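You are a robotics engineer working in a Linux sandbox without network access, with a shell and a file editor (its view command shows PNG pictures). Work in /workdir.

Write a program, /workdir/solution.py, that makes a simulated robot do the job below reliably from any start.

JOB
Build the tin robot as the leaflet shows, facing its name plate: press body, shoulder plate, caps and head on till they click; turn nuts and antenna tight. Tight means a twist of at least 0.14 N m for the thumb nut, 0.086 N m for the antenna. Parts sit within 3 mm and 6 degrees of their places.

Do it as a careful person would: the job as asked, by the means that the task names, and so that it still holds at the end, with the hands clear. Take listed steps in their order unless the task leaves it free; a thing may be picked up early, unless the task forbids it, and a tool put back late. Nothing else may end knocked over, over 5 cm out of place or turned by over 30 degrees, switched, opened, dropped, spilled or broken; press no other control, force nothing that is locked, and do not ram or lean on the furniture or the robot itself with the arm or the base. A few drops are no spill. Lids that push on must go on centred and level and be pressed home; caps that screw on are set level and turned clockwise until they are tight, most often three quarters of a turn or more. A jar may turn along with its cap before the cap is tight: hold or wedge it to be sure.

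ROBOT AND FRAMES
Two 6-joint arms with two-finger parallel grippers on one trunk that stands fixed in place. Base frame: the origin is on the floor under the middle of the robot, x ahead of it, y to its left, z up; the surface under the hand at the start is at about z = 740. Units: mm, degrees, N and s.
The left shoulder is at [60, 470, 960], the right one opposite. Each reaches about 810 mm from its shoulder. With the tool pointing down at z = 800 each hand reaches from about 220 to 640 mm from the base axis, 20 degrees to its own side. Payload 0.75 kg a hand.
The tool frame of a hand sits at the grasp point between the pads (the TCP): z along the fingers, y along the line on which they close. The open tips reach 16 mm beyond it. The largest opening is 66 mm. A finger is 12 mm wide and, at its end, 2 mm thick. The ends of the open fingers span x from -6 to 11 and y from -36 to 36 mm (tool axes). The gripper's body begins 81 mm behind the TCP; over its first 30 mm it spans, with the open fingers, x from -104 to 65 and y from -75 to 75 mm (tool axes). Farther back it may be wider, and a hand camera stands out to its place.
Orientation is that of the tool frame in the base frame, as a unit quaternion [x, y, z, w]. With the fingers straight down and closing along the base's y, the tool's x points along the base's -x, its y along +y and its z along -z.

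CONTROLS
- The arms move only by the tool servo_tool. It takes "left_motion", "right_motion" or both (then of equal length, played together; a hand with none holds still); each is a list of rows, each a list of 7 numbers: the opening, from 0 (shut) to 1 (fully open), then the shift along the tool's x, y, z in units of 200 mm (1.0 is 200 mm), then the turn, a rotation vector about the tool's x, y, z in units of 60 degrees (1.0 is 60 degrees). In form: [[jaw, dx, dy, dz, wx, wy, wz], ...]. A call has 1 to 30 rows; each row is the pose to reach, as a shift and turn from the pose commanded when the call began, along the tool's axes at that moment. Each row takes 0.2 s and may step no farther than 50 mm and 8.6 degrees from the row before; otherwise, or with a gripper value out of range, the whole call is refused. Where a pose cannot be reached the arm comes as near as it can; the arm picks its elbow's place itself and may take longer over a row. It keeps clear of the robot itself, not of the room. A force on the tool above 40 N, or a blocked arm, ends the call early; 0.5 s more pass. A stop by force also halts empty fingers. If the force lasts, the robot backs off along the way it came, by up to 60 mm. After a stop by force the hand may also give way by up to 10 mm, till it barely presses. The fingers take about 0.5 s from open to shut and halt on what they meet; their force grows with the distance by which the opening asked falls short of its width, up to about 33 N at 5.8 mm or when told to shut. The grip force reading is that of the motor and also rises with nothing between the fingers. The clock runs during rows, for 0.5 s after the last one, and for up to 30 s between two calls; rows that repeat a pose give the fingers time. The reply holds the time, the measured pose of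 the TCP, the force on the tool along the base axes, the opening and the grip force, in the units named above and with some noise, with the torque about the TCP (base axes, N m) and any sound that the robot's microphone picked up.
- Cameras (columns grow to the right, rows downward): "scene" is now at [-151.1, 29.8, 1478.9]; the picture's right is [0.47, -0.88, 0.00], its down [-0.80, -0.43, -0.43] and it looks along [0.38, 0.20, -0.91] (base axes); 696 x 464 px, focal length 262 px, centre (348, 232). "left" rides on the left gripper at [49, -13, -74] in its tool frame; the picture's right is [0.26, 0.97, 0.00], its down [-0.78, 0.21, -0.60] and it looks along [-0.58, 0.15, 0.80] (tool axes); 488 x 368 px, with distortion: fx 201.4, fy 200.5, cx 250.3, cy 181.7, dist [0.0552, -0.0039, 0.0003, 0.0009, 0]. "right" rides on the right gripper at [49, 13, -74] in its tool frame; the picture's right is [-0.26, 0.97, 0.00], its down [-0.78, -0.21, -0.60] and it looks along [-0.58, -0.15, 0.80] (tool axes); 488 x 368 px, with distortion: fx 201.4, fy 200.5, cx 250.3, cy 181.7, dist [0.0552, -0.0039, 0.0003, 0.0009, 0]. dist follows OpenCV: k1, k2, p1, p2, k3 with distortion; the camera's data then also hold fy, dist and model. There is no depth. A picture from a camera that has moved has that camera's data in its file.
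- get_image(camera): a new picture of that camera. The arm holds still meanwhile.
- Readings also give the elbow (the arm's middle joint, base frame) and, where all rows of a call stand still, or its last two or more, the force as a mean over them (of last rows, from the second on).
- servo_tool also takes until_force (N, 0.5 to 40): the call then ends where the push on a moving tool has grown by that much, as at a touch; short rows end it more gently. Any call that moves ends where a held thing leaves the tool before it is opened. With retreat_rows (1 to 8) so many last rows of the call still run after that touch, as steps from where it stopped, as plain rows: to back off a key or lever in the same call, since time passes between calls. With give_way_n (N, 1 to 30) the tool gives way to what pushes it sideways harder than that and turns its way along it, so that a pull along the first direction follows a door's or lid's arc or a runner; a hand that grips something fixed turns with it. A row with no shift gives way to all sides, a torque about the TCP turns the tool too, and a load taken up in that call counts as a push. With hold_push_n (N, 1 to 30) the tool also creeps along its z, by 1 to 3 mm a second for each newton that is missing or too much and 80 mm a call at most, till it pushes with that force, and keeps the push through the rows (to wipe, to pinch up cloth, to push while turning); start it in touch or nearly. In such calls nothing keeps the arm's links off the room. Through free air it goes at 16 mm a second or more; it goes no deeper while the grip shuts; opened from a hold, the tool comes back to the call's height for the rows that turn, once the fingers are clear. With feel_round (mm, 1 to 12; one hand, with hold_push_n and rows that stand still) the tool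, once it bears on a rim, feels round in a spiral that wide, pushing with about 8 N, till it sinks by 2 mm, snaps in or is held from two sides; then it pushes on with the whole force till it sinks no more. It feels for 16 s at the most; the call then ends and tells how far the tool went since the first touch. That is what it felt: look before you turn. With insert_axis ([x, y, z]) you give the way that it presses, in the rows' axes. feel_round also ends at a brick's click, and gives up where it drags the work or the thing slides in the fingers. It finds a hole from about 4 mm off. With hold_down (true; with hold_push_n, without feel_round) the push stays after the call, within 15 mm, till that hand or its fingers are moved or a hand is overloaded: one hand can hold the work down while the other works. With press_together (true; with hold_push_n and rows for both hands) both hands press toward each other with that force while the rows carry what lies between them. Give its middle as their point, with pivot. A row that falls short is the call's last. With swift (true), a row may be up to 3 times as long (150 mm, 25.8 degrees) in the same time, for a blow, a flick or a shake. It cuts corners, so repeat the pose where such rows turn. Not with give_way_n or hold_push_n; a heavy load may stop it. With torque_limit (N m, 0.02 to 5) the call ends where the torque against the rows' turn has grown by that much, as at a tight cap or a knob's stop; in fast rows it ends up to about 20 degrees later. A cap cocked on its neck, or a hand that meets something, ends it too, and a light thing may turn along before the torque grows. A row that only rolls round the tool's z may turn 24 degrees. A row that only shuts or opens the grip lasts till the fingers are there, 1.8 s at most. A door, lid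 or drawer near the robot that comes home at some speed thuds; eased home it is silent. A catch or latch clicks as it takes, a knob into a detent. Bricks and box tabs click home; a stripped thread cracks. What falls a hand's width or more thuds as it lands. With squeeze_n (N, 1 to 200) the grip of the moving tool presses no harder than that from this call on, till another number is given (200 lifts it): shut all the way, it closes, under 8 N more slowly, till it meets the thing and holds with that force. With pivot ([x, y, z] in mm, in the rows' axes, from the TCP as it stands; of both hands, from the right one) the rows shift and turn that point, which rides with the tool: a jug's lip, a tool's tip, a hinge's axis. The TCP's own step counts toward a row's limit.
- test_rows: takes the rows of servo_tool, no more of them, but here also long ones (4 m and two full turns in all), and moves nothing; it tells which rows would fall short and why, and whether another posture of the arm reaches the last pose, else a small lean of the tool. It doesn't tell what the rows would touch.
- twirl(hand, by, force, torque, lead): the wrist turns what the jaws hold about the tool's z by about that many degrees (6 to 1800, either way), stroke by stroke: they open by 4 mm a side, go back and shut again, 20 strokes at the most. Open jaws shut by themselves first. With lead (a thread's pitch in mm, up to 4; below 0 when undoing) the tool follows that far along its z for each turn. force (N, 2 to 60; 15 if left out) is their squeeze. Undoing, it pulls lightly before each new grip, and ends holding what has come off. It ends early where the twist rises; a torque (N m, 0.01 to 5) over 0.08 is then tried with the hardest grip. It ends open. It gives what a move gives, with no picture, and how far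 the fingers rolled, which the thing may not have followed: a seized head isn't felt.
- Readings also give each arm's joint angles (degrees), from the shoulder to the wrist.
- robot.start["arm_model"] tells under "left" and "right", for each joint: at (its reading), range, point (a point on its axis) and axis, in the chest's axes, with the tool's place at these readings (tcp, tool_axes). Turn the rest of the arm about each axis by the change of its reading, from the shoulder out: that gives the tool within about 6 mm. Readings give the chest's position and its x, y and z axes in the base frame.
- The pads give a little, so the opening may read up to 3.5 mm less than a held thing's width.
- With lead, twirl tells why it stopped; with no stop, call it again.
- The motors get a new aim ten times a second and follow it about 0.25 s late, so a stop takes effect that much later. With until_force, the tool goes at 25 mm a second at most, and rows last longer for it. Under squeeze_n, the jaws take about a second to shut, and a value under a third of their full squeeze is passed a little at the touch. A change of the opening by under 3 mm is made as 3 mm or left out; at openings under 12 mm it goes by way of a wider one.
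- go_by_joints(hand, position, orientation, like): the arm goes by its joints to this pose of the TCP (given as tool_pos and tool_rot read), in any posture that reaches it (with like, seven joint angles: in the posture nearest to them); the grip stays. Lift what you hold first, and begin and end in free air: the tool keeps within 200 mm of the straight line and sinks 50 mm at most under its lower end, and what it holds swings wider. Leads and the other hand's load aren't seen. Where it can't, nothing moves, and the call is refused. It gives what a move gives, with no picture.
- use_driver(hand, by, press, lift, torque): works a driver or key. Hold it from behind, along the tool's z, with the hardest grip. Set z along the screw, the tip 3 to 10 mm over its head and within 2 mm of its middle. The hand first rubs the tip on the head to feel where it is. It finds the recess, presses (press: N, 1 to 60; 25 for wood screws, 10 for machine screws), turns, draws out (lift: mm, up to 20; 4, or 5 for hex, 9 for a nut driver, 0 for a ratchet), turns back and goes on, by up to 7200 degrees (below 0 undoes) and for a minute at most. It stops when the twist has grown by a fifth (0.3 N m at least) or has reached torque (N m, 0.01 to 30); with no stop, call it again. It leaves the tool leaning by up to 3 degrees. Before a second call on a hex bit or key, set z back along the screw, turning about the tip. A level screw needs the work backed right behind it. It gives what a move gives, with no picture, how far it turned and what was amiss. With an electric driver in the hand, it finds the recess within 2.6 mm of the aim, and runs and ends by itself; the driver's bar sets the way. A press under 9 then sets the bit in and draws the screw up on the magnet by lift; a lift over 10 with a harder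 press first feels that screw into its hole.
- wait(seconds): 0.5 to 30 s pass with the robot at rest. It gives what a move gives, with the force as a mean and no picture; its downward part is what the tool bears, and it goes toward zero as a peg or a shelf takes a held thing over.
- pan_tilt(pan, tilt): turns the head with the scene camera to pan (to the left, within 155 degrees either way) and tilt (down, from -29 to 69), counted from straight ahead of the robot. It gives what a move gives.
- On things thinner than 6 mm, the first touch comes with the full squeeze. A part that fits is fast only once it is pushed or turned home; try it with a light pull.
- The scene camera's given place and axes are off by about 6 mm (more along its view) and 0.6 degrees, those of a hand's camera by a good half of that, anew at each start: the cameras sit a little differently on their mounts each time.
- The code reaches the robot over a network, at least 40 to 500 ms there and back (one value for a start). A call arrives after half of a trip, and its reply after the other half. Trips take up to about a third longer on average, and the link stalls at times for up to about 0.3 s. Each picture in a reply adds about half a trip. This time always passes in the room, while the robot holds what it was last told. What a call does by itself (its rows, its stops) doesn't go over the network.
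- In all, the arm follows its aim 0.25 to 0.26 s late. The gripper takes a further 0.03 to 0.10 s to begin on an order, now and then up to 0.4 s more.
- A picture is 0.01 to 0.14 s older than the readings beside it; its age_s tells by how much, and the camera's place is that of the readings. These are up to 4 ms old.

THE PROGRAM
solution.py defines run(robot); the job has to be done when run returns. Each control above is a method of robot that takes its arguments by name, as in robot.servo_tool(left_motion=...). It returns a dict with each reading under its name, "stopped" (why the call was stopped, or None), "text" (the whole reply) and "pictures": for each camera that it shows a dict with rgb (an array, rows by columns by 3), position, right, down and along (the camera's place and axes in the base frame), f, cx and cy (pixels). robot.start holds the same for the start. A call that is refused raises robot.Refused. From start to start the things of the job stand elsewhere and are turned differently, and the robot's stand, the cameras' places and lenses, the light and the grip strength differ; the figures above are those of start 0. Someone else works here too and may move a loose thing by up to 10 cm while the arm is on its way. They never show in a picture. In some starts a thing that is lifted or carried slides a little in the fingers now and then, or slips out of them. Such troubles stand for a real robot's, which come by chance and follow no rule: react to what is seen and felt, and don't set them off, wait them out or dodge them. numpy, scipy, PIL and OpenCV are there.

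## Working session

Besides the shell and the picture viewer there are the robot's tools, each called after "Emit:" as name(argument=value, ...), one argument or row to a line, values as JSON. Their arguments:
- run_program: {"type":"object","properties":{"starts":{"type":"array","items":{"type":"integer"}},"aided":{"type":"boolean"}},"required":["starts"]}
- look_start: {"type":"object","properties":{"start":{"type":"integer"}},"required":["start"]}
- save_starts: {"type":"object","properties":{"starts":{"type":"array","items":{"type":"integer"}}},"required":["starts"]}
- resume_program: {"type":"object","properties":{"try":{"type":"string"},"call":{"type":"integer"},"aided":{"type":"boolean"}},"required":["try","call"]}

Start 0 reads:
time_s: 0.0
left_tool_pos: [417.1, 317.1, 1013.7]
left_tool_rot: [0.001, 1.0, 0.004, -0.01]
left_contact_force: [-0.2, 0.8, -0.8]
left_ft_torque: [-0.01, 0.0, 0.02]
left_opening: 66.0
left_gripper_force: 0.1
left_joint angles: [23.2, 6.8, 0.0, 90.3, 0.1, 84.1, 23.0]
left_elbow: [147.0, 433.0, 1251.0]
right_tool_pos: [342.0, -84.1, 1021.1]
right_tool_rot: [-0.003, 1.0, -0.011, -0.007]
right_contact_force: [1.3, 1.0, -0.1]
right_ft_torque: [0.0, 0.01, 0.03]
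right_opening: 66.0
right_gripper_force: 0.1
right_joint angles: [53.9, 25.6, 0.0, 61.3, 0.0, 94.5, 53.5]
right_elbow: [168.0, -322.0, 1205.1]
chest position: [0.1, -0.2, 960.2]
chest axes: [[1.0, 0.0, 0.0], [0.0, 1.0, 0.0], [0.0, 0.0, 1.0]]
head pan, tilt: [28.1, 64.8]
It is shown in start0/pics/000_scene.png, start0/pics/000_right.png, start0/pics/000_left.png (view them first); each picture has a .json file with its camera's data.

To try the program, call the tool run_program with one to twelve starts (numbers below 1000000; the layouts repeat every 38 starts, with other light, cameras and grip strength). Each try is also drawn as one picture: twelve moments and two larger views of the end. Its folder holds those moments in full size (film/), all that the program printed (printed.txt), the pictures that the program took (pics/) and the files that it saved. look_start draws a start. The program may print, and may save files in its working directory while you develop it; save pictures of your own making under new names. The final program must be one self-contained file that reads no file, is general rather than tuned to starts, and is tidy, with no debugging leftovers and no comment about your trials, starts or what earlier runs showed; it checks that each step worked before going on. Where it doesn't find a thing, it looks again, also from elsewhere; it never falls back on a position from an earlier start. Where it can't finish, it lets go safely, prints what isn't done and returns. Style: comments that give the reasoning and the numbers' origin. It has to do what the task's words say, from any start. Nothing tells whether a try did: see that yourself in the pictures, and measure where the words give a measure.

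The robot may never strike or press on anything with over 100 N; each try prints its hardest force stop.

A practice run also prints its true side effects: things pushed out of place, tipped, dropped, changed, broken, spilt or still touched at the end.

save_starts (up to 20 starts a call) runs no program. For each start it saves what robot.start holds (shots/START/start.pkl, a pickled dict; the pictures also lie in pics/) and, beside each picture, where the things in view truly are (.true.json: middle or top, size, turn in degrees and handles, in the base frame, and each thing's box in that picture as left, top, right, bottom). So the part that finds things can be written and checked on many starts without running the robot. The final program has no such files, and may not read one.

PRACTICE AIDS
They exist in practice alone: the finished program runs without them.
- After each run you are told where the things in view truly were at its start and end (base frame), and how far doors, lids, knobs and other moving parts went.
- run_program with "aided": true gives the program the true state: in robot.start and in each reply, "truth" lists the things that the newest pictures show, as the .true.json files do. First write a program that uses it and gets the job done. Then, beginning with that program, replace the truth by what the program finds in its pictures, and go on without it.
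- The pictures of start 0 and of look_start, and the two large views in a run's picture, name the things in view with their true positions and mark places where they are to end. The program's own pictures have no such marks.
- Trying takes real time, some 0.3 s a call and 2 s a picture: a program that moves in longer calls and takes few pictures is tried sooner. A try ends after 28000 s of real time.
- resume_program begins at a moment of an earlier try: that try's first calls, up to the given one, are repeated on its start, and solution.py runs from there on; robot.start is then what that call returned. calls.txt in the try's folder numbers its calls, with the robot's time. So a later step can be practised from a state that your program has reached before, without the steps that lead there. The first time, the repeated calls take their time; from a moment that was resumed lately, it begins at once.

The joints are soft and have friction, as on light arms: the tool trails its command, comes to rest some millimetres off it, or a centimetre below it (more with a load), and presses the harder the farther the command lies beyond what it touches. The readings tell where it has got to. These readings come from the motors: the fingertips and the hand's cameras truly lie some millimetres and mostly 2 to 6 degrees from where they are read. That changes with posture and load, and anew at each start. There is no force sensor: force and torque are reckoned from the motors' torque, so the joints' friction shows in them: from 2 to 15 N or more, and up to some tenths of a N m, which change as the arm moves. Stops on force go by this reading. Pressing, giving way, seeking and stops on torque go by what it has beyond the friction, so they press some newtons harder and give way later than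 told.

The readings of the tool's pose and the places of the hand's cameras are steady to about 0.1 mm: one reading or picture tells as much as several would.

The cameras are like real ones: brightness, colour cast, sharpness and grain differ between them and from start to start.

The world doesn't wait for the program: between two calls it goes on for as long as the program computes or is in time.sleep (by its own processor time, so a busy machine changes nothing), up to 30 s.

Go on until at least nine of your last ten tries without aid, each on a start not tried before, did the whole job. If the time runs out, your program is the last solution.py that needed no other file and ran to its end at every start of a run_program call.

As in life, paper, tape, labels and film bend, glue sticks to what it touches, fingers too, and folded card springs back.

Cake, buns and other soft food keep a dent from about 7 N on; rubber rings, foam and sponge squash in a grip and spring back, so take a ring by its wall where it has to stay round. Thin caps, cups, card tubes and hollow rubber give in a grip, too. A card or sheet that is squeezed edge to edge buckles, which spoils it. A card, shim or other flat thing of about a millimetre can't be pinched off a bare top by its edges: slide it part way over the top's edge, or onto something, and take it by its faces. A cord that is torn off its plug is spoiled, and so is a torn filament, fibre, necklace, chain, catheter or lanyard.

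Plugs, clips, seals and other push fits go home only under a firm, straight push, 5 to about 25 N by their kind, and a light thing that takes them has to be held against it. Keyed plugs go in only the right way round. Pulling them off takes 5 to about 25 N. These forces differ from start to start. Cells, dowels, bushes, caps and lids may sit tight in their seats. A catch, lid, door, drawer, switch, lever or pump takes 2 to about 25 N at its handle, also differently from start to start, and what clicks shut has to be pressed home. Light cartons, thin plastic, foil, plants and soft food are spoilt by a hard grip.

```bash
cd /workdir; ls -laR . | head -50; cat start0/pics/*.json; nproc; free -g; python3 -V; pip list 2>/dev/null
```

```text
.:
total 16
drwxr-xr-x  4 agent agent 4096 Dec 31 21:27 .
drwxr-xr-x 22 root  root  4096 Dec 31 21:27 ..
drwxr-xr-x  2 agent agent 4096 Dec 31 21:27 pics
drwxr-xr-x  3 agent agent 4096 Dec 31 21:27 start0

./pics:
total 8
drwxr-xr-x 2 agent agent 4096 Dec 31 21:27 .
drwxr-xr-x 4 agent agent 4096 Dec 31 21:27 ..

./start0:
total 12
drwxr-xr-x 3 agent agent 4096 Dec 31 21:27 .
drwxr-xr-x 4 agent agent 4096 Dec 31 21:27 ..
drwxr-xr-x 2 agent agent 4096 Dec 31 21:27 pics

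./start0/pics:
total 968
drwxr-xr-x 2 agent agent   4096 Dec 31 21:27 .
drwxr-xr-x 3 agent agent   4096 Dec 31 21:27 ..
-rw-r--r-- 1 agent agent    272 Jan  1  1970 000_left.json
-rw-r--r-- 1 agent agent 275641 Jan  1  1970 000_left.png
-rw-r--r-- 1 agent agent    276 Jan  1  1970 000_right.json
-rw-r--r-- 1 agent agent 263814 Jan  1  1970 000_right.png
-rw-r--r-- 1 agent agent    193 Jan  1  1970 000_scene.json
-rw-r--r-- 1 agent agent 424923 Jan  1  1970 000_scene.png
{"position": [370.0, 304.5, 1089.0], "right": [-0.2541, 0.9671, 0.014], "down": [0.7885, 0.1987, 0.582], "along": [0.5601, 0.1589, -0.8131], "f": 201.4, "cx": 250.3, "cy": 181.7, "fy": 200.5, "dist": [0.0552, -0.0039, 0.0003, 0.0009, 0], "model": "radial", "age_s": 0.107}{"position": [294.4, -69.8, 1095.6], "right": [0.2507, 0.9678, -0.0217], "down": [0.7858, -0.1903, 0.5884], "along": [0.5653, -0.1646, -0.8083], "f": 201.4, "cx": 250.3, "cy": 181.7, "fy": 200.5, "dist": [0.0552, -0.0039, 0.0003, 0.0009, 0], "model": "radial", "age_s": 0.112}{"position": [-151.1, 29.8, 1478.9], "right": [0.4704, -0.8825, 0.0], "down": [-0.7987, -0.4257, -0.4252], "along": [0.3752, 0.2, -0.9051], "f": 262.3, "cx": 348.0, "cy": 232.0, "age_s": 0.115}2
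               total        used        free      shared  buff/cache   available
Mem:               3           0           3           0           0           3
Swap:              0           0           0
Python 3.13.15
```

View /workdir/start0/pics/000_scene.png

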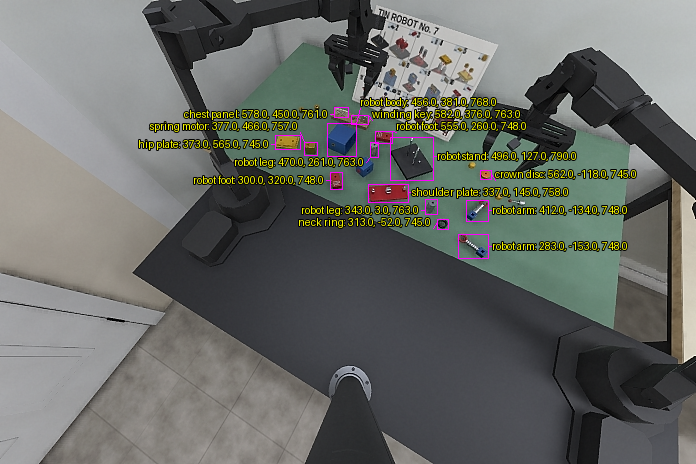

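View /workdir/start0/pics/000_right.png

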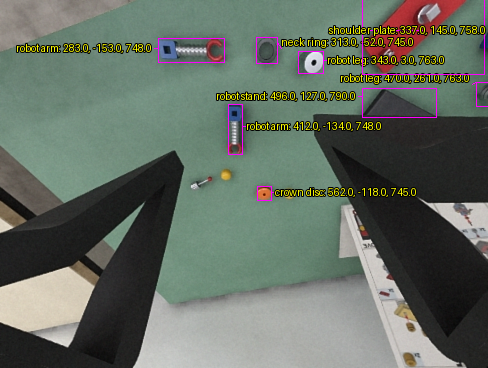

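View /workdir/start0/pics/000_left.png

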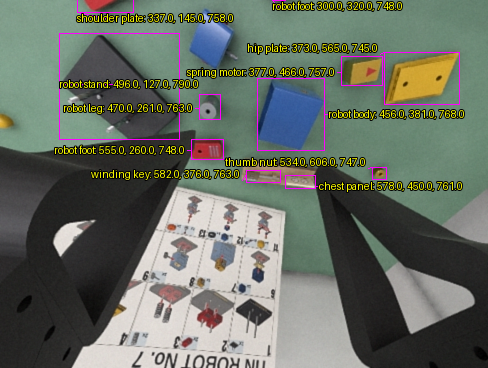

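Emit:
save_starts(
  starts=[0,1,2,3,4,5,6,7,8,9,10,11,12,13,14,15,16,17,18,19],
)

```text
shots/0: start.pkl, pics/000_scene.true.json, pics/000_right.true.json, pics/000_left.true.json
shots/1: start.pkl, pics/000_scene.true.json, pics/000_right.true.json, pics/000_left.true.json
shots/2: start.pkl, pics/000_scene.true.json, pics/000_right.true.json, pics/000_left.true.json
shots/3: start.pkl, pics/000_scene.true.json, pics/000_right.true.json, pics/000_left.true.json
shots/4: start.pkl, pics/000_scene.true.json, pics/000_right.true.json, pics/000_left.true.json
shots/5: start.pkl, pics/000_scene.true.json, pics/000_right.true.json, pics/000_left.true.json
shots/6: start.pkl, pics/000_scene.true.json, pics/000_right.true.json, pics/000_left.true.json
shots/7: start.pkl, pics/000_scene.true.json, pics/000_right.true.json, pics/000_left.true.json
shots/8: start.pkl, pics/000_scene.true.json, pics/000_right.true.json, pics/000_left.true.json
shots/9: start.pkl, pics/000_scene.true.json, pics/000_right.true.json, pics/000_left.true.json
shots/10: start.pkl, pics/000_scene.true.json, pics/000_right.true.json, pics/000_left.true.json
shots/11: start.pkl, pics/000_scene.true.json, pics/000_right.true.json, pics/000_left.true.json
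shots/12: start.pkl, pics/000_scene.true.json, pics/000_right.true.json, pics/000_left.true.json
shots/13: start.pkl, pics/000_scene.true.json, pics/000_right.true.json, pics/000_left.true.json
shots/14: start.pkl, pics/000_scene.true.json, pics/000_right.true.json, pics/000_left.true.json
shots/15: start.pkl, pics/000_scene.true.json, pics/000_right.true.json, pics/000_left.true.json
shots/16: start.pkl, pics/000_scene.true.json, pics/000_right.true.json, pics/000_left.true.json
shots/17: start.pkl, pics/000_scene.true.json, pics/000_right.true.json, pics/000_left.true.json
shots/18: start.pkl, pics/000_scene.true.json, pics/000_right.true.json, pics/000_left.true.json
shots/19: start.pkl, pics/000_scene.true.json, pics/000_right.true.json, pics/000_left.true.json
```

Emit:
look_start(
  start=1,
)

```text
time_s: 0.0
left_tool_pos: [395.4, 200.6, 988.7]
left_tool_rot: [0.002, 1.0, 0.007, -0.008]
left_contact_force: [0.3, -0.8, -0.3]
left_ft_torque: [0.01, -0.01, -0.01]
left_opening: 66.0
left_gripper_force: 0.0
left_joint angles: [38.8, 15.5, 0.0, 83.1, 0.0, 82.7, 38.6]
left_elbow: [167.0, 384.1, 1233.0]
right_tool_pos: [328.1, -130.8, 1033.5]
right_tool_rot: [-0.002, 1.0, -0.009, -0.007]
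right_contact_force: [0.4, 0.4, -0.4]
right_ft_torque: [-0.01, -0.03, 0.02]
right_opening: 66.0
right_gripper_force: 0.1
right_joint angles: [51.7, 15.3, 0.0, 74.7, 0.1, 91.2, 51.4]
right_elbow: [145.1, -362.8, 1233.9]
chest position: [-0.0, -0.1, 959.8]
chest axes: [[1.0, 0.0, 0.0], [0.0, 1.0, 0.0], [0.0, 0.0, 1.0]]
head pan, tilt: [2.8, 43.6]
pictures: runs/002_start1/pics/000_scene.png, runs/002_start1/pics/000_right.png, runs/002_start1/pics/000_left.png
```

```bash
cd /workdir; ls . shots/0 shots/0/pics runs/*; cat shots/0/pics/000_scene.true.json; echo; python3 -c "
import pickle
d=pickle.load(open('shots/0/start.pkl','rb'))
for k,v in d.items():
    if k!='pictures': print(k,':',v)
for k,v in d['pictures'].items(): print(k,{a:(b if a!='rgb' else b.shape) for a,b in v.items()})
"
```

```text
.:
pics
runs
shots
start0

runs/002_start1:
pics

shots/0:
pics
start.pkl

shots/0/pics:
000_left.json
000_left.png
000_left.true.json
000_right.json
000_right.png
000_right.true.json
000_scene.json
000_scene.png
000_scene.true.json
{"time_s": 0.0, "things": [{"name": "robot stand", "centre": [496.0, 127.0, 790.0], "size": [130.0, 100.0, 100.0], "yaw": 49.0, "tilt": 0, "foot_top_z": [740.0, 840.0], "box": [390, 137, 433, 180]}, {"name": "robot foot", "centre": [300.0, 320.0, 748.0], "size": [32.0, 57.0, 16.0], "yaw": -51.0, "tilt": 0, "foot_top_z": [740.0, 756.0], "box": [330, 172, 342, 189]}, {"name": "robot leg", "centre": [343.0, 3.0, 763.0], "size": [24.0, 24.0, 46.0], "yaw": -14.0, "tilt": 0, "foot_top_z": [740.0, 786.0], "box": [425, 199, 437, 214]}, {"name": "robot foot", "centre": [555.0, 260.0, 748.0], "size": [32.0, 57.0, 16.0], "yaw": -166.0, "tilt": 0, "foot_top_z": [740.0, 756.0], "box": [375, 131, 392, 143]}, {"name": "robot leg", "centre": [470.0, 261.0, 763.0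], "size": [24.0, 24.0, 46.0], "yaw": 135.0, "tilt": 0, "foot_top_z": [740.0, 786.0], "box": [370, 142, 378, 157]}, {"name": "hip plate", "centre": [373.0, 565.0, 745.0], "size": [80.0, 56.0, 11.0], "yaw": 111.0, "tilt": 0, "foot_top_z": [740.0, 751.0], "box": [275, 135, 300, 149]}, {"name": "spring motor", "centre": [377.0, 466.0, 757.0], "size": [36.0, 26.0, 34.0], "yaw": 111.0, "tilt": 0, "foot_top_z": [740.0, 774.0], "box": [304, 142, 317, 155]}, {"name": "chest panel", "centre": [578.0, 450.0, 761.0], "size": [56.0, 4.0, 35.0], "yaw": -87.0, "tilt": 0, "foot_top_z": [744.0, 779.0], "box": [334, 107, 348, 117]}, {"name": "winding key", "centre": [582.0, 376.0, 763.0], "size": [68.0, 4.0, 38.0], "yaw": -87.0, "tilt": 0, "foot_top_z": [744.0, 782.0], "box": [351, 115, 368, 124]}, {"name": "robot arm", "centre": [412.0, -134.0, 748.0], "size": [33.0, 89.0, 16.0], "yaw": 71.0, "tilt": 0, "foot_top_z": [740.0, 756.0], "box": [466, 200, 488, 221]}, {"name": "robot arm", "centre": [283.0, -153.0, 748.0], "size": [33.0, 89.0, 16.0], "yaw": 163.0, "tilt": 0, "foot_top_z": [740.0, 756.0], "box": [458, 234, 488, 258]}, {"name": "neck ring", "centre": [313.0, -52.0, 745.0], "size": [30.0, 30.0, 10.0], "yaw": -49.0, "tilt": 0, "foot_top_z": [740.0, 750.0], "box": [437, 219, 448, 229]}, {"name": "crown disc", "centre": [562.0, -118.0, 745.0], "size": [32.0, 30.0, 10.0], "yaw": 82.0, "tilt": 0, "foot_top_z": [740.0, 750.0], "box": [480, 170, 491, 179]}, {"name": "thumb nut", "centre": [534.0, 606.0, 747.0], "size": [20.0, 20.0, 14.0], "yaw": 100.0, "tilt": 0, "foot_top_z": [740.0, 754.0]}, {"name": "robot body", "centre": [456.0, 381.0, 768.0], "size": [80.0, 56.0, 72.0], "yaw": 177.0, "tilt": 90, "foot_top_z": [740.0, 796.0], "box": [327, 123, 356, 156]}, {"name": "shoulder plate",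 "centre": [337.0, 145.0, 758.0], "size": [124.0, 56.0, 36.0], "yaw": 123.0, "tilt": 0, "foot_top_z": [740.0, 776.0], "box": [368, 184, 408, 202]}]}
stopped : None
text : time_s: 0.0
left_tool_pos: [417.1, 317.1, 1013.7]
left_tool_rot: [0.001, 1.0, 0.004, -0.01]
left_contact_force: [-0.2, 0.8, -0.8]
left_ft_torque: [-0.01, 0.0, 0.02]
left_opening: 66.0
left_gripper_force: 0.1
left_joint angles: [23.2, 6.8, 0.0, 90.3, 0.1, 84.1, 23.0]
left_elbow: [147.0, 433.0, 1251.0]
right_tool_pos: [342.0, -84.1, 1021.1]
right_tool_rot: [-0.003, 1.0, -0.011, -0.007]
right_contact_force: [1.3, 1.0, -0.1]
right_ft_torque: [0.0, 0.01, 0.03]
right_opening: 66.0
right_gripper_force: 0.1
right_joint angles: [53.9, 25.6, 0.0, 61.3, 0.0, 94.5, 53.5]
right_elbow: [168.0, -322.0, 1205.1]
chest position: [0.1, -0.2, 960.2]
chest axes: [[1.0, 0.0, 0.0], [0.0, 1.0, 0.0], [0.0, 0.0, 1.0]]
head pan, tilt: [28.1, 64.8]
time_s : 0.0
left_tool_pos : [417.1, 317.1, 1013.7]
left_tool_rot : [0.001, 1.0, 0.004, -0.01]
left_contact_force : [-0.2, 0.8, -0.8]
left_ft_torque : [-0.01, 0.0, 0.02]
left_opening : 66.0
left_gripper_force : 0.1
left_joint angles : [23.2, 6.8, 0.0, 90.3, 0.1, 84.1, 23.0]
left_elbow : [147.0, 433.0, 1251.0]
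right_tool_pos : [342.0, -84.1, 1021.1]
right_tool_rot : [-0.003, 1.0, -0.011, -0.007]
right_contact_force : [1.3, 1.0, -0.1]
right_ft_torque : [0.0, 0.01, 0.03]
right_opening : 66.0
right_gripper_force : 0.1
right_joint angles : [53.9, 25.6, 0.0, 61.3, 0.0, 94.5, 53.5]
right_elbow : [168.0, -322.0, 1205.1]
chest position : [0.1, -0.2, 960.2]
chest axes : [[1.0, 0.0, 0.0], [0.0, 1.0, 0.0], [0.0, 0.0, 1.0]]
head pan, tilt : [28.1, 64.8]
arm_model : {'left': {'at': [23.17, 6.83, 0.0, 90.33, 0.06, 84.05, 23.01], 'range': [[-175.0, 175.0], [-104.0, 70.0], [0.0, 0.0], [2.0, 178.0], [-175.0, 175.0], [-105.0, 126.0], [-175.0, 175.0]], 'point': [[60.0, 470.0, -48.0], [60.0, 470.0, 0.0], [60.0, 470.0, 0.0], [147.2, 432.7, 290.8], [329.6, 354.6, 265.9], [420.8, 315.6, 253.4], [418.7, 316.4, 148.7]], 'axis': [[0.0, 0.0, -1.0], [0.3934, 0.9194, 0.0], [0.0, 0.0, 0.0], [0.3934, 0.9194, 0.0], [-0.9122, 0.3903, 0.1246], [0.3933, 0.9194, -0.001], [0.0198, -0.0074, 0.9998]], 'slides': [False, False, False, False, False, False, False], 'tcp': [416.9, 317.1, 53.7], 'tool_axes': [[-0.9998, 0.0018, 0.019], [0.0019, 1.0, 0.0073], [-0.019, 0.0074, -0.9998]]}, 'right': {'at': [53.85, 25.61, 0.0, 61.32, -0.03, 94.48, 53.5], 'range': [[-175.0, 175.0], [-104.0, 70.0], [0.0, 0.0], [2.0, 178.0], [-175.0, 175.0], [-105.0, 126.0], [-175.0, 175.0]], 'point': [[60.0, -470.0, -48.1], [60.0, -470.0, 0.0], [60.0, -470.0, 0.0], [168.2, -321.9, 244.8], [286.0, -160.7, 255.5], [344.9, -80.0, 260.8], [343.4, -82.1, 156.1]], 'axis': [[0.0, 0.0, 1.0], [-0.8075, 0.5898, 0.0], [0.0, 0.0, 0.0], [-0.8075, 0.5898, 0.0], [0.589, 0.8064, 0.0535], [-0.8075, 0.5899, -0.0004], [-0.0142, -0.0202, -0.9997]], 'slides': [False, False, False, False, False, False, False], 'tcp': [342.1, -84.1, 61.2], 'tool_axes': [[-0.9999, -0.0053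, 0.0135], [-0.0056, 0.9998, -0.0201], [-0.0134, -0.0202, -0.9997]]}}
scene {'position': array([-151.1,   29.8, 1478.9]), 'right': array([ 0.4704, -0.8825,  0.    ]), 'down': array([-0.7987, -0.4257, -0.4252]), 'along': array([ 0.3752,  0.2   , -0.9051]), 'f': 262.3, 'cx': 348.0, 'cy': 232.0, 'age_s': 0.115, 'rgb': (464, 696, 3)}
right {'position': array([ 294.4,  -69.8, 1095.6]), 'right': array([ 0.2507,  0.9678, -0.0217]), 'down': array([ 0.7858, -0.1903,  0.5884]), 'along': array([ 0.5653, -0.1646, -0.8083]), 'f': 201.4, 'cx': 250.3, 'cy': 181.7, 'fy': 200.5, 'dist': array([ 0.0552, -0.0039,  0.0003,  0.0009,  0.    ]), 'model': 'radial', 'age_s': 0.112, 'rgb': (368, 488, 3)}
left {'position': array([ 370. ,  304.5, 1089. ]), 'right': array([-0.2541,  0.9671,  0.014 ]), 'down': array([0.7885, 0.1987, 0.582 ]), 'along': array([ 0.5601,  0.1589, -0.8131]), 'f': 201.4, 'cx': 250.3, 'cy': 181.7, 'fy': 200.5, 'dist': array([ 0.0552, -0.0039,  0.0003,  0.0009,  0.    ]), 'model': 'radial', 'age_s': 0.107, 'rgb': (368, 488, 3)}
```

View /workdir/runs/002_start1/pics/000_scene.png

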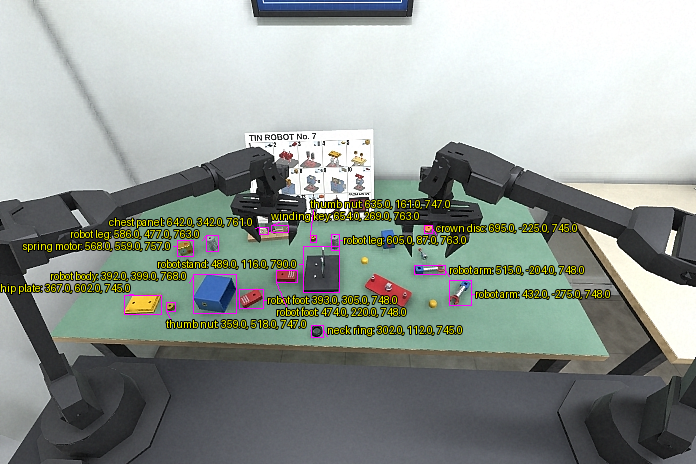

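Emit:
save_starts(
  starts=[20,21,22,23,24,25,26,27,28,29,30,31,32,33,34,35,36,37],
)

```text
shots/20: start.pkl, pics/000_scene.true.json, pics/000_right.true.json, pics/000_left.true.json
shots/21: start.pkl, pics/000_scene.true.json, pics/000_right.true.json, pics/000_left.true.json
shots/22: start.pkl, pics/000_scene.true.json, pics/000_right.true.json, pics/000_left.true.json
shots/23: start.pkl, pics/000_scene.true.json, pics/000_right.true.json, pics/000_left.true.json
shots/24: start.pkl, pics/000_scene.true.json, pics/000_right.true.json, pics/000_left.true.json
shots/25: start.pkl, pics/000_scene.true.json, pics/000_right.true.json, pics/000_left.true.json
shots/26: start.pkl, pics/000_scene.true.json, pics/000_right.true.json, pics/000_left.true.json
shots/27: start.pkl, pics/000_scene.true.json, pics/000_right.true.json, pics/000_left.true.json
shots/28: start.pkl, pics/000_scene.true.json, pics/000_right.true.json, pics/000_left.true.json
shots/29: start.pkl, pics/000_scene.true.json, pics/000_right.true.json, pics/000_left.true.json
shots/30: start.pkl, pics/000_scene.true.json, pics/000_right.true.json, pics/000_left.true.json
shots/31: start.pkl, pics/000_scene.true.json, pics/000_right.true.json, pics/000_left.true.json
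shots/32: start.pkl, pics/000_scene.true.json, pics/000_right.true.json, pics/000_left.true.json
shots/33: start.pkl, pics/000_scene.true.json, pics/000_right.true.json, pics/000_left.true.json
shots/34: start.pkl, pics/000_scene.true.json, pics/000_right.true.json, pics/000_left.true.json
shots/35: start.pkl, pics/000_scene.true.json, pics/000_right.true.json, pics/000_left.true.json
shots/36: start.pkl, pics/000_scene.true.json, pics/000_right.true.json, pics/000_left.true.json
shots/37: start.pkl, pics/000_scene.true.json, pics/000_right.true.json, pics/000_left.true.json
```

```bash
cd /workdir; cat > tab.py <<'E'
import json,glob,collections
allk=collections.defaultdict(list)
for s in range(38):
    seen={}
    for c in ('scene','left','right'):
        try: d=json.load(open(f'shots/{s}/pics/000_{c}.true.json'))
        except: continue
        for t in d['things']:
            seen[(t['name'],tuple(t.get('centre',t.get('top',[]))))]=t
    for k,t in seen.items(): allk[k[0]].append((s,t))
import numpy as np
for n,l in allk.items():
    c=np.array([t['centre'] for s,t in l])
    print(n,len(l),set(tuple(t['size']) for s,t in l),set(t['tilt'] for s,t in l),c.min(0),c.max(0),set(k for s,t in l for k in t)-{'name','centre','size','yaw','tilt','foot_top_z','box'})
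print([(s,t['centre'],t['yaw']) for s,t in allk['robot stand']])
E
python3 tab.py; python3 -c "import numpy,scipy,cv2,PIL;print(numpy.__version__,scipy.__version__,cv2.__version__,PIL.__version__)"; python3 -c "import matplotlib" ; python3 -c "import torch"; python3 -c "import sklearn"; which gcc g++ cc clang
```

```text
robot stand 38 {(130.0, 100.0, 100.0)} {0} [342. -56. 790.] [561. 229. 790.] set()
robot foot 76 {(32.0, 57.0, 16.0)} {0} [ 253. -127.  748.] [740. 569. 748.] set()
robot leg 76 {(24.0, 24.0, 46.0)} {0} [ 200. -223.  763.] [675. 620. 763.] set()
hip plate 38 {(80.0, 56.0, 11.0)} {0} [265.  80. 745.] [587. 630. 745.] set()
spring motor 38 {(36.0, 26.0, 34.0)} {0} [218.  65. 757.] [705. 591. 757.] set()
chest panel 38 {(56.0, 4.0, 35.0)} {0} [453. 228. 761.] [646. 482. 761.] set()
winding key 38 {(68.0, 4.0, 38.0)} {0} [463. 154. 763.] [654. 408. 763.] set()
robot arm 76 {(33.0, 89.0, 16.0)} {0} [ 256. -575.  748.] [681.  90. 748.] set()
neck ring 38 {(30.0, 30.0, 10.0)} {0} [ 278. -419.  745.] [651. 261. 745.] set()
crown disc 38 {(32.0, 30.0, 10.0)} {0} [ 251. -353.  745.] [695. 157. 745.] set()
thumb nut 75 {(20.0, 20.0, 14.0)} {0} [ 250. -175.  747.] [728. 606. 747.] set()
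robot body 38 {(80.0, 56.0, 72.0)} {90} [ 317. -104.  768.] [686. 664. 768.] set()
shoulder plate 1 {(124.0, 56.0, 36.0)} {0} [337. 145. 758.] [337. 145. 758.] set()
[(0, [496.0, 127.0, 790.0], 49.0), (1, [489.0, 116.0, 790.0], -177.0), (2, [475.0, 29.0, 790.0], -95.0), (3, [559.0, 45.0, 790.0], -39.0), (4, [473.0, 48.0, 790.0], 89.0), (5, [554.0, -3.0, 790.0], -87.0), (6, [497.0, 39.0, 790.0], -14.0), (7, [494.0, 29.0, 790.0], -95.0), (8, [440.0, 47.0, 790.0], -178.0), (9, [424.0, 59.0, 790.0], -26.0), (10, [459.0, -52.0, 790.0], -91.0), (11, [514.0, 200.0, 790.0], -90.0), (12, [420.0, -56.0, 790.0], -55.0), (13, [455.0, -45.0, 790.0], 91.0), (14, [557.0, -43.0, 790.0], 90.0), (15, [537.0, 31.0, 790.0], 10.0), (16, [514.0, 8.0, 790.0], 4.0), (17, [414.0, 0.0, 790.0], 157.0), (18, [561.0, 66.0, 790.0], -83.0), (19, [464.0, 100.0, 790.0], -90.0), (20, [520.0, 102.0, 790.0], -174.0), (21, [514.0, 200.0, 790.0], -90.0), (22, [471.0, 55.0, 790.0], -21.0), (23, [342.0, 64.0, 790.0], -101.0), (24, [437.0, -43.0, 790.0], -85.0), (25, [414.0, -50.0, 790.0], -90.0), (26, [557.0, -1.0, 790.0], 179.0), (27, [349.0, 154.0, 790.0], -140.0), (28, [483.0, 19.0, 790.0], 127.0), (29, [464.0, 150.0, 790.0], -90.0), (30, [553.0, 38.0, 790.0], 93.0), (31, [474.0, 35.0, 790.0], -90.0), (32, [418.0, 217.0, 790.0], 179.0), (33, [509.0, 145.0, 790.0], -4.0), (34, [512.0, 15.0, 790.0], 106.0), (35, [464.0, 150.0, 790.0], -90.0), (36, [462.0, 215.0, 790.0], 62.0), (37, [461.0, 229.0, 790.0], -164.0)]
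2.3.5 1.16.1 4.12.0 12.3.0Traceback (most recent call last):
  File "<string>", line 1, in <module>
    import matplotlib
ModuleNotFoundError: No module named 'matplotlib'
Traceback (most recent call last):
  File "<string>", line 1, in <module>
    import torch
ModuleNotFoundError: No module named 'torch'
Traceback (most recent call last):
  File "<string>", line 1, in <module>
    import sklearn
ModuleNotFoundError: No module named 'sklearn'
which: no gcc in (/usr/local/sbin:/usr/local/bin:/usr/sbin:/usr/bin:/sbin:/bin)
which: no g++ in (/usr/local/sbin:/usr/local/bin:/usr/sbin:/usr/bin:/sbin:/bin)
which: no cc in (/usr/local/sbin:/usr/local/bin:/usr/sbin:/usr/bin:/sbin:/bin)
which: no clang in (/usr/local/sbin:/usr/local/bin:/usr/sbin:/usr/bin:/sbin:/bin)
```

```bash
cd /workdir; mkdir -p v; cat > mont.py <<'E'
import sys,cv2,numpy as np
def mont(files,out,cols=2,scale=1.0,crop=None,label=True):
    ims=[]
    for f in files:
        im=cv2.imread(f) if isinstance(f,str) else f
        if crop: im=im[crop[1]:crop[3],crop[0]:crop[2]]
        im=cv2.resize(im,None,fx=scale,fy=scale,interpolation=cv2.INTER_CUBIC if scale>=1 else cv2.INTER_AREA)
        if label and isinstance(f,str): cv2.putText(im,'/'.join(f.split('/')[-3:]).replace('pics/',''),(2,12),0,0.45,(0,255,255),1)
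        ims.append(im)
    h=max(i.shape[0] for i in ims); w=max(i.shape[1] for i in ims)
    rows=(len(ims)+cols-1)//cols
    M=np.zeros((rows*h,cols*w,3),np.uint8)
    for k,i in enumerate(ims):
        M[k//cols*h:k//cols*h+i.shape[0],k%cols*w:k%cols*w+i.shape[1]]=i
    cv2.imwrite(out,M)
if __name__=='__main__':
    mont(sys.argv[4:],sys.argv[1],int(sys.argv[2]),float(sys.argv[3]))
E
python3 mont.py v/a.png 3 1 shots/{2,3,4,5,6,7,8,9,10}/pics/000_scene.png
```

```text
(no output)
```

View /workdir/v/a.png

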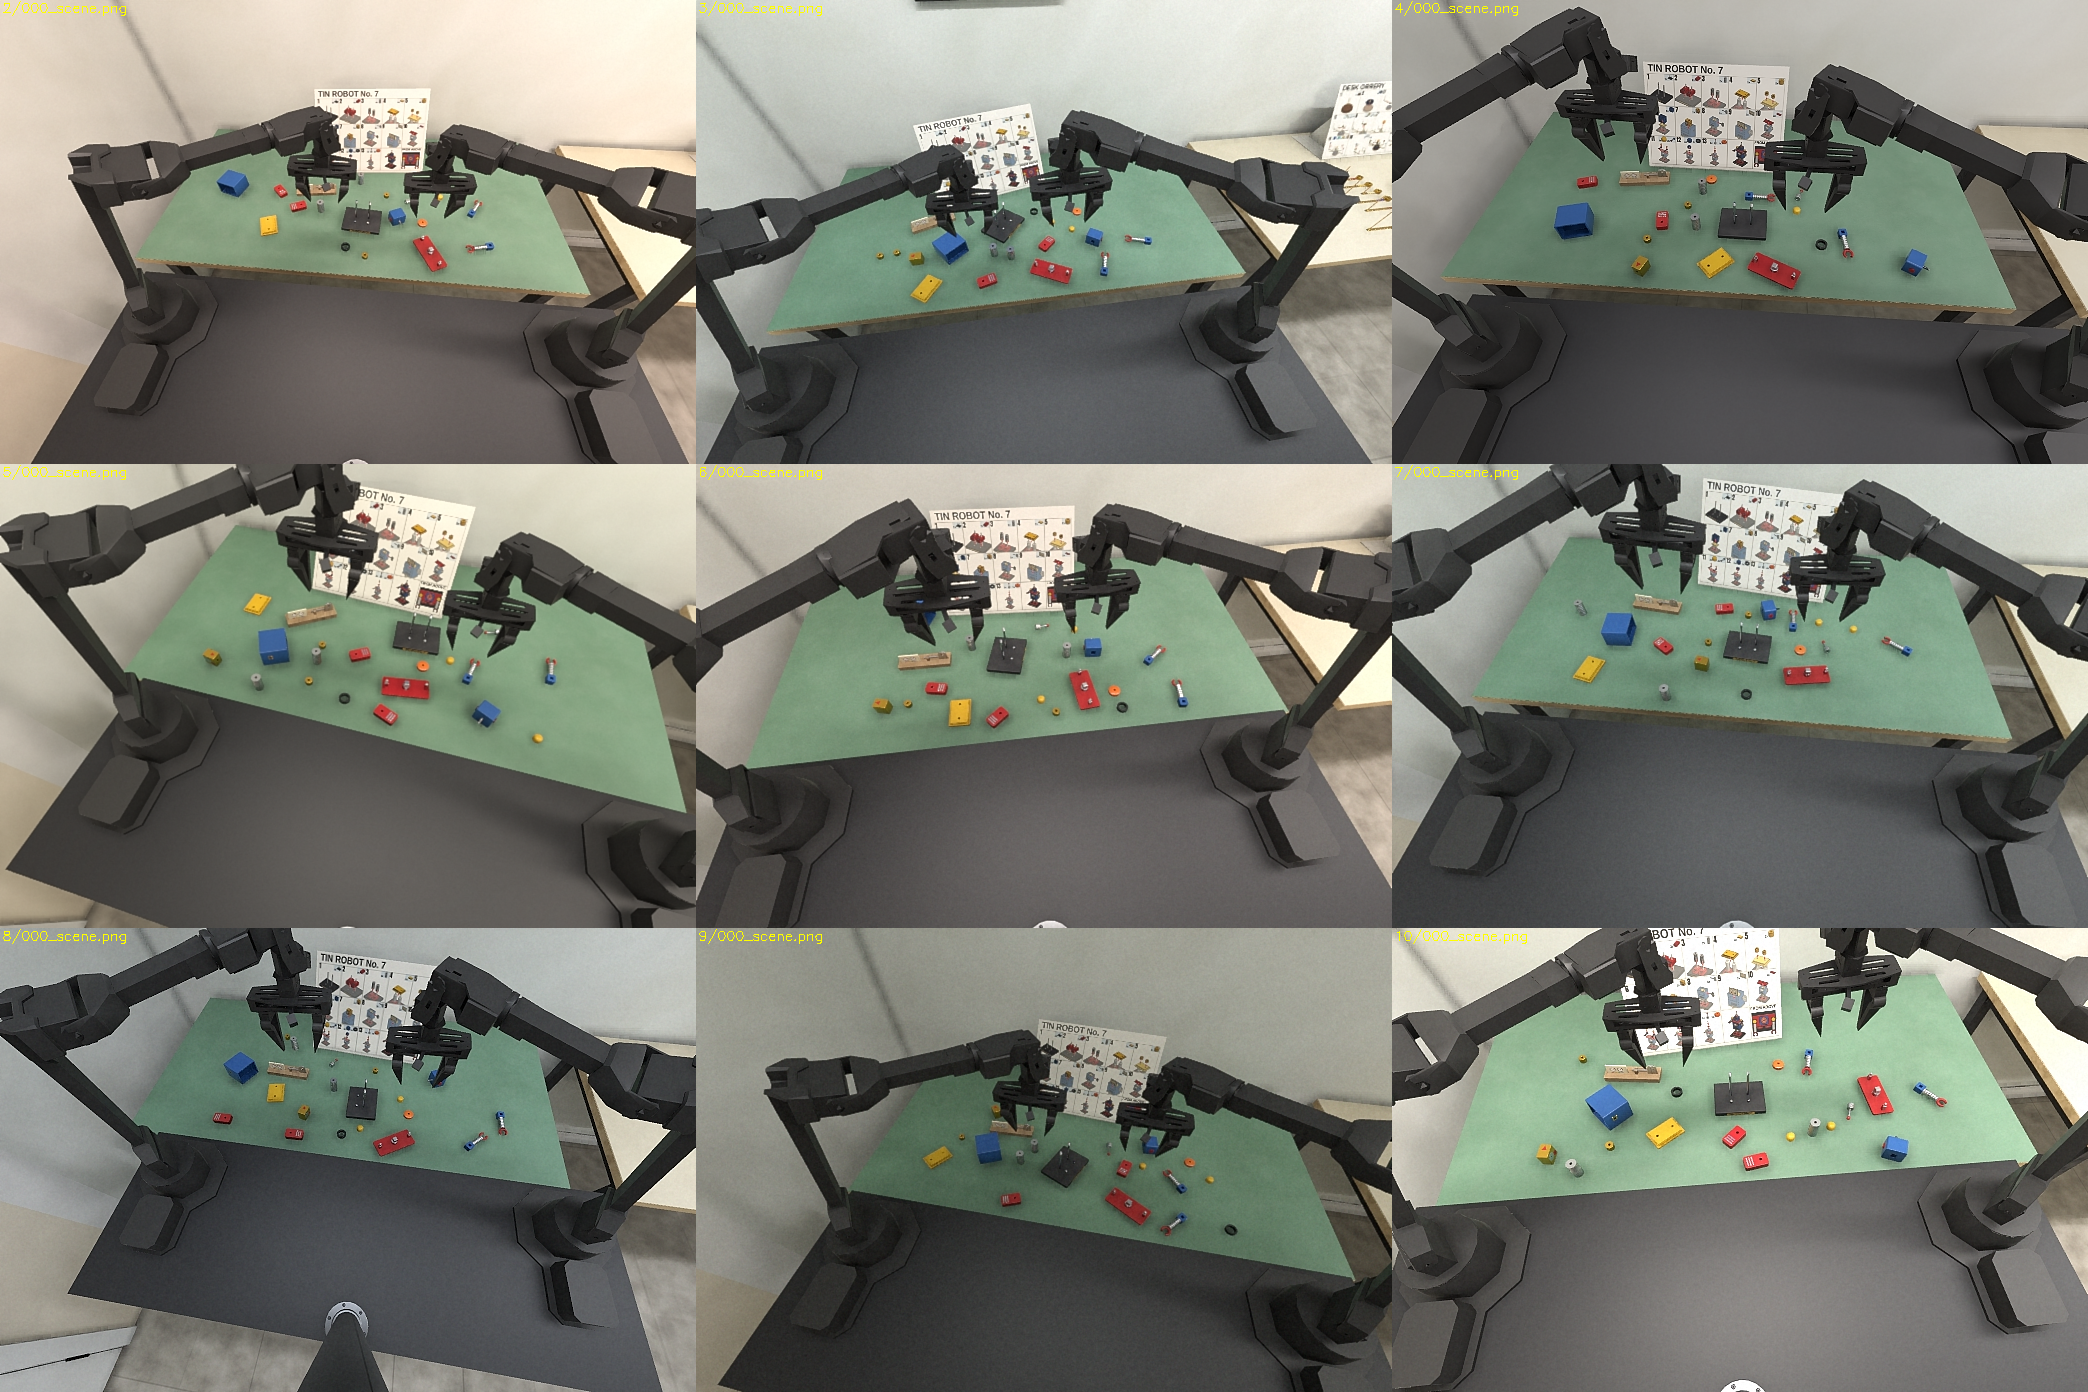

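```bash
cd /workdir; python3 - <<'E'
import pickle,numpy as np
d=pickle.load(open('shots/4/start.pkl','rb'))
p=d['pictures']['scene']
def ray(u,v): return p['along']+p['right']*(u-p['cx'])/p['f']+p['down']*(v-p['cy'])/p['f']
for u,v in [(1649-1392,166),(1790-1392,174)]:
    r=ray(u,v); print(p['position']+r*(742-p['position'][2])/r[2])
for u,v in [(1644-1392,62),(1789-1392,66)]:
    r=ray(u,v); 
    for x in (760,800,840): print(p['position']+r*(x-p['position'][0])/r[0])
print(d['text'])
import json
for t in json.load(open('shots/4/pics/000_scene.true.json'))['things']: print(t['name'],t['centre'],t['yaw'])
E
cat > solution.py <<'E'
import numpy as np, time, os
from scipy.spatial.transform import Rotation as Rot
def run(robot):
    print(os.getcwd(), os.listdir('.'), os.path.exists('/workdir/mont.py'), os.cpu_count())
    print([k for k in dir(robot) if not k.startswith('_')])
    t=time.time()
    r=robot.servo_tool(left_motion=[[1,0,0,-0.1,0,0,0]])
    print(time.time()-t, r['text'], list(r), list(r['pictures']))
    t=time.time()
    r=robot.get_image(camera='left')
    print(time.time()-t, r['text'], list(r), list(r['pictures']))
    t=time.time()
    r=robot.wait(seconds=0.5)
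    print(time.time()-t, r['text'], list(r), list(r['pictures']))
    t=time.time()
    r=robot.test_rows(left_motion=[[1,-2,0,0,0,0,0]])
    print(time.time()-t, r['text'], list(r))
    t=time.time()
    r=robot.pan_tilt(pan=0,tilt=50)
    print(time.time()-t, r['text'], list(r), list(r['pictures']))
    t=time.time()
    r=robot.go_by_joints(hand='left',position=[400,300,1000],orientation=[0,1,0,0])
    print(time.time()-t, r['text'], list(r), list(r['pictures']))
    print(robot.start.get('truth'))
    t=time.process_time(); a=np.random.rand(1000,1000); a@a; print(time.process_time()-t)
E
```

```text
[707.85967211 367.24141654 742.        ]
[704.94561354 -89.21730594 742.        ]
[ 760.          327.2548963  1055.24567111]
[ 800.          341.71319213 1035.45256682]
[ 840.          356.17148797 1015.65946254]
[ 760.          -51.36982759 1059.08626066]
[ 800.          -53.95710176 1039.46605855]
[ 840.          -56.54437594 1019.84585644]
time_s: 0.0
left_tool_pos: [336.4, 249.2, 1095.1]
left_tool_rot: [0.001, 1.0, 0.007, -0.008]
left_contact_force: [0.1, -0.2, -0.4]
left_ft_torque: [0.04, -0.01, 0.0]
left_opening: 66.0
left_gripper_force: 0.0
left_joint angles: [38.6, 0.1, 0.0, 83.2, 0.0, 97.9, 38.4]
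left_elbow: [107.2, 433.0, 1260.1]
right_tool_pos: [281.0, -66.4, 1052.8]
right_tool_rot: [-0.002, 1.0, -0.01, -0.004]
right_contact_force: [0.3, 0.0, -0.5]
right_ft_torque: [-0.03, 0.02, 0.0]
right_opening: 66.0
right_gripper_force: 0.1
right_joint angles: [61.3, 21.8, 0.0, 61.4, 0.0, 98.1, 61.1]
right_elbow: [139.8, -324.1, 1217.1]
chest position: [-0.1, 0.1, 959.8]
chest axes: [[1.0, 0.0, 0.0], [0.0, 1.0, 0.0], [0.0, 0.0, 1.0]]
head pan, tilt: [4.4, 52.0]
robot stand [473.0, 48.0, 790.0] 89.0
robot foot [609.0, 535.0, 748.0] 17.0
robot leg [460.0, 176.0, 763.0] -55.0
robot foot [472.0, 274.0, 748.0] 100.0
robot leg [596.0, 176.0, 763.0] -75.0
hip plate [346.0, 111.0, 745.0] -47.0
spring motor [315.0, 293.0, 757.0] 157.0
chest panel [631.0, 401.0, 761.0] -84.0
winding key [639.0, 328.0, 763.0] -84.0
robot arm [423.0, -224.0, 748.0] -83.0
robot arm [579.0, 4.0, 748.0] -1.0
neck ring [418.0, -162.0, 745.0] -12.0
crown disc [647.0, 157.0, 745.0] -103.0
thumb nut [406.0, 301.0, 747.0] 54.0
thumb nut [534.0, 212.0, 747.0] -36.0
robot body [440.0, 504.0, 768.0] 105.0
```

Emit:
run_program(
  starts=[4],
  aided=true,
)

```text
start 4: the program ran to its end; ended at 6 s after 6 calls; force stops 0; side effects: none; picture: runs/004_start4/film.png
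truly, at the start (base frame, mm): robot stand middle [473.0, 48.0, 790.0], turned 89.0 degrees; robot foot middle [609.0, 535.0, 748.0], turned 17.0 degrees; robot leg middle [460.0, 176.0, 763.0], turned -55.0 degrees; robot foot middle [472.0, 274.0, 748.0], turned 100.0 degrees; robot leg middle [596.0, 176.0, 763.0], turned -75.0 degrees; hip plate middle [346.0, 111.0, 745.0], turned -47.0 degrees; spring motor middle [315.0, 293.0, 757.0], turned 157.0 degrees; chest panel middle [631.0, 401.0, 761.0], turned -84.0 degrees; winding key middle [639.0, 328.0, 763.0], turned -84.0 degrees; robot arm middle [423.0, -224.0, 748.0], turned -83.0 degrees; robot arm middle [579.0, 4.0, 748.0], turned -1.0 degrees; neck ring middle [418.0, -162.0, 745.0], turned -12.0 degrees; crown disc middle [647.0, 157.0, 745.0], turned -103.0 degrees; thumb nut middle [406.0, 301.0, 747.0], turned 54.0 degrees; thumb nut middle [534.0, 212.0, 747.0], turned -36.0 degrees; robot body middle [440.0, 504.0, 768.0], turned 105.0 degrees
truly, at the end (base frame, mm): robot stand middle [473.0, 48.0, 790.0], turned 89.0 degrees; robot foot middle [609.0, 535.0, 748.0], turned 17.0 degrees; robot leg middle [460.0, 176.0, 763.0], turned -55.0 degrees; robot foot middle [472.0, 274.0, 748.0], turned 100.0 degrees; robot leg middle [596.0, 176.0, 763.0], turned -75.0 degrees; hip plate middle [346.0, 111.0, 745.0], turned -47.0 degrees; spring motor middle [315.0, 293.0, 757.0], turned 157.0 degrees; chest panel middle [631.0, 401.0, 761.0], turned -84.0 degrees; winding key middle [639.0, 328.0, 763.0], turned -84.0 degrees; robot arm middle [423.0, -224.0, 748.0], turned -83.0 degrees; robot arm middle [579.0, 4.0, 748.0], turned -1.0 degrees; neck ring middle [418.0, -162.0, 745.0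], turned -12.0 degrees; crown disc middle [647.0, 157.0, 745.0], turned -103.0 degrees; thumb nut middle [406.0, 301.0, 747.0], turned 54.0 degrees; thumb nut middle [534.0, 212.0, 747.0], turned -36.0 degrees; robot body middle [440.0, 504.0, 768.0], turned 105.0 degrees
'left_elbow', 'right_tool_pos', 'right_tool_rot', 'right_contact_force', 'right_ft_torque', 'right_opening', 'right_gripper_force', 'right_joint angles', 'right_elbow', 'chest position', 'chest axes', 'head pan, tilt', 'truth', 'pictures'] []
[{'name': 'robot stand', 'centre': [473.0, 48.0, 790.0], 'size': [130.0, 100.0, 100.0], 'yaw': 89.0, 'tilt': 0, 'foot_top_z': [740.0, 840.0]}, {'name': 'robot foot', 'centre': [609.0, 535.0, 748.0], 'size': [32.0, 57.0, 16.0], 'yaw': 17.0, 'tilt': 0, 'foot_top_z': [740.0, 756.0]}, {'name': 'robot leg', 'centre': [460.0, 176.0, 763.0], 'size': [24.0, 24.0, 46.0], 'yaw': -55.0, 'tilt': 0, 'foot_top_z': [740.0, 786.0]}, {'name': 'robot foot', 'centre': [472.0, 274.0, 748.0], 'size': [32.0, 57.0, 16.0], 'yaw': 100.0, 'tilt': 0, 'foot_top_z': [740.0, 756.0]}, {'name': 'robot leg', 'centre': [596.0, 176.0, 763.0], 'size': [24.0, 24.0, 46.0], 'yaw': -75.0, 'tilt': 0, 'foot_top_z': [740.0, 786.0]}, {'name': 'hip plate', 'centre': [346.0, 111.0, 745.0], 'size': [80.0, 56.0, 11.0], 'yaw': -47.0, 'tilt': 0, 'foot_top_z': [740.0, 751.0]}, {'name': 'spring motor', 'centre': [315.0, 293.0, 757.0], 'size': [36.0, 26.0, 34.0], 'yaw': 157.0, 'tilt': 0, 'foot_top_z': [740.0, 774.0]}, {'name': 'chest panel', 'centre': [631.0, 401.0, 761.0], 'size': [56.0, 4.0, 35.0], 'yaw': -84.0, 'tilt': 0, 'foot_top_z': [744.0, 779.0]}, {'name': 'winding key', 'centre': [639.0, 328.0, 763.0], 'size': [68.0, 4.0, 38.0], 'yaw': -84.0, 'tilt': 0, 'foot_top_z': [744.0, 782.0]}, {'name': 'robot arm', 'centre':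 [423.0, -224.0, 748.0], 'size': [33.0, 89.0, 16.0], 'yaw': -83.0, 'tilt': 0, 'foot_top_z': [740.0, 756.0]}, {'name': 'robot arm', 'centre': [579.0, 4.0, 748.0], 'size': [33.0, 89.0, 16.0], 'yaw': -1.0, 'tilt': 0, 'foot_top_z': [740.0, 756.0]}, {'name': 'neck ring', 'centre': [418.0, -162.0, 745.0], 'size': [30.0, 30.0, 10.0], 'yaw': -12.0, 'tilt': 0, 'foot_top_z': [740.0, 750.0]}, {'name': 'crown disc', 'centre': [647.0, 157.0, 745.0], 'size': [32.0, 30.0, 10.0], 'yaw': -103.0, 'tilt': 0, 'foot_top_z': [740.0, 750.0]}, {'name': 'thumb nut', 'centre': [406.0, 301.0, 747.0], 'size': [20.0, 20.0, 14.0], 'yaw': 54.0, 'tilt': 0, 'foot_top_z': [740.0, 754.0]}, {'name': 'thumb nut', 'centre': [534.0, 212.0, 747.0], 'size': [20.0, 20.0, 14.0], 'yaw': -36.0, 'tilt': 0, 'foot_top_z': [740.0, 754.0]}, {'name': 'robot body', 'centre': [440.0, 504.0, 768.0], 'size': [80.0, 56.0, 72.0], 'yaw': 105.0, 'tilt': 90, 'foot_top_z': [740.0, 796.0]}]
0.050338011000000016
```

```bash
cd /workdir; ls -R runs/004_start4 | head -40; cat runs/004_start4/calls.txt; cut -c1-300 runs/004_start4/printed.txt | grep -v -E "^(right_|chest|left_elb|head)" | head -70
```

```text
runs/004_start4:
calls.txt
film
film.png
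pics
printed.txt
solution.py

runs/004_start4/film:
00_0s.png
01_0s.png
02_0s.png
03_6s.png
04_6s.png
05_6s.png
06_6s.png
07_6s.png
08_6s.png
09_6s.png
10_6s.png
11_6s.png

runs/004_start4/pics:
000_left.json
000_left.png
000_right.json
000_right.png
000_scene.json
000_scene.png
002_left.json
002_left.png
1 0.9 s servo_tool
2 1.1 s get_image
3 2.5 s wait
4 2.9 s test_rows
5 4.2 s pan_tilt
6 5.7 s go_by_joints
/workdir/runs/004_start4 ['.link', 'solution.py', 'printed.txt', 'pics'] True 2
['Refused', 'start']
0.5472440719604492 time_s: 0.9
left_tool_pos: [334.3, 250.7, 1114.1]
left_tool_rot: [0.001, 1.0, 0.006, -0.007]
left_contact_force: [-4.3, 3.6, -4.3]
left_ft_torque: [-0.02, -0.08, 0.03]
left_opening: 66.0
left_gripper_force: 0.2
left_joint angles: [38.6, 0.1, 0.0, 79.6, 0.0, 101.4, 38.4]
left joints allow a turn about the tool's z of: [210.0, -130.0]
0.5354428291320801 taken ['stopped', 'text', 'taken', 'truth', 'pictures'] ['left']
0.7698361873626709 time_s: 2.5
left_tool_pos: [334.7, 250.6, 1115.2]
left_tool_rot: [0.001, 1.0, 0.005, -0.006]
left_contact_force: [-4.3, 2.5, -4.2]
left_mean force: [-4.73, 3.28, -4.13]
left_ft_torque: [-0.05, -0.1, 0.05]
left_opening: 66.0
left_gripper_force: 0.2
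left_joint angles: [38.6, 0.1, 0.0, 79.3, 0.0, 101.6, 38.4]
0.26690149307250977 left hand would fall short: row 1 (row 1: joint 5 at its end (1 is at the shoulder); short by 243.0 mm and 0.0 degrees; no clear posture reaches the last pose from here) ['stopped', 'text', 'left hand would fall short', 'truth', 'pictures']
0.7721512317657471 time_s: 4.2
left_tool_pos: [334.8, 250.5, 1115.5]
left_tool_rot: [0.001, 1.0, 0.005, -0.006]
left_contact_force: [-4.2, 2.3, -3.2]
left_ft_torque: [-0.04, -0.1, 0.02]
left_opening: 66.0
left_gripper_force: 0.0
left_joint angles: [38.6, 0.1, 0.0, 79.3, 0.0, 101.6, 38.4]
0.9207227230072021 time_s: 5.7
left_tool_pos: [399.0, 299.4, 998.6]
left_tool_rot: [0.0, 1.0, 0.001, -0.003]
left_contact_force: [0.3, -0.1, 2.3]
left_ft_torque: [0.0, 0.06, 0.04]
left_opening: 66.0
left_gripper_force: 0.1
left_joint angles: [26.7, 5.1, 0.0, 95.6, 0.1, 79.7, 26.6]
[{'name': 'robot stand', 'centre': [473.0, 48.0, 790.0], 'size': [130.0, 100.0, 100.0], 'yaw': 89.0, 'tilt': 0, 'foot_top_z': [740.0, 840.0]}, {'name': 'robot foot', 'centre': [609.0, 535.0, 748.0], 'size': [32.0, 57.0, 16.0], 'yaw': 17.0, 'tilt': 0, 'foot_top_z': [740.0, 756.0]}, {'name': 'robot le
0.050338011000000016
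```

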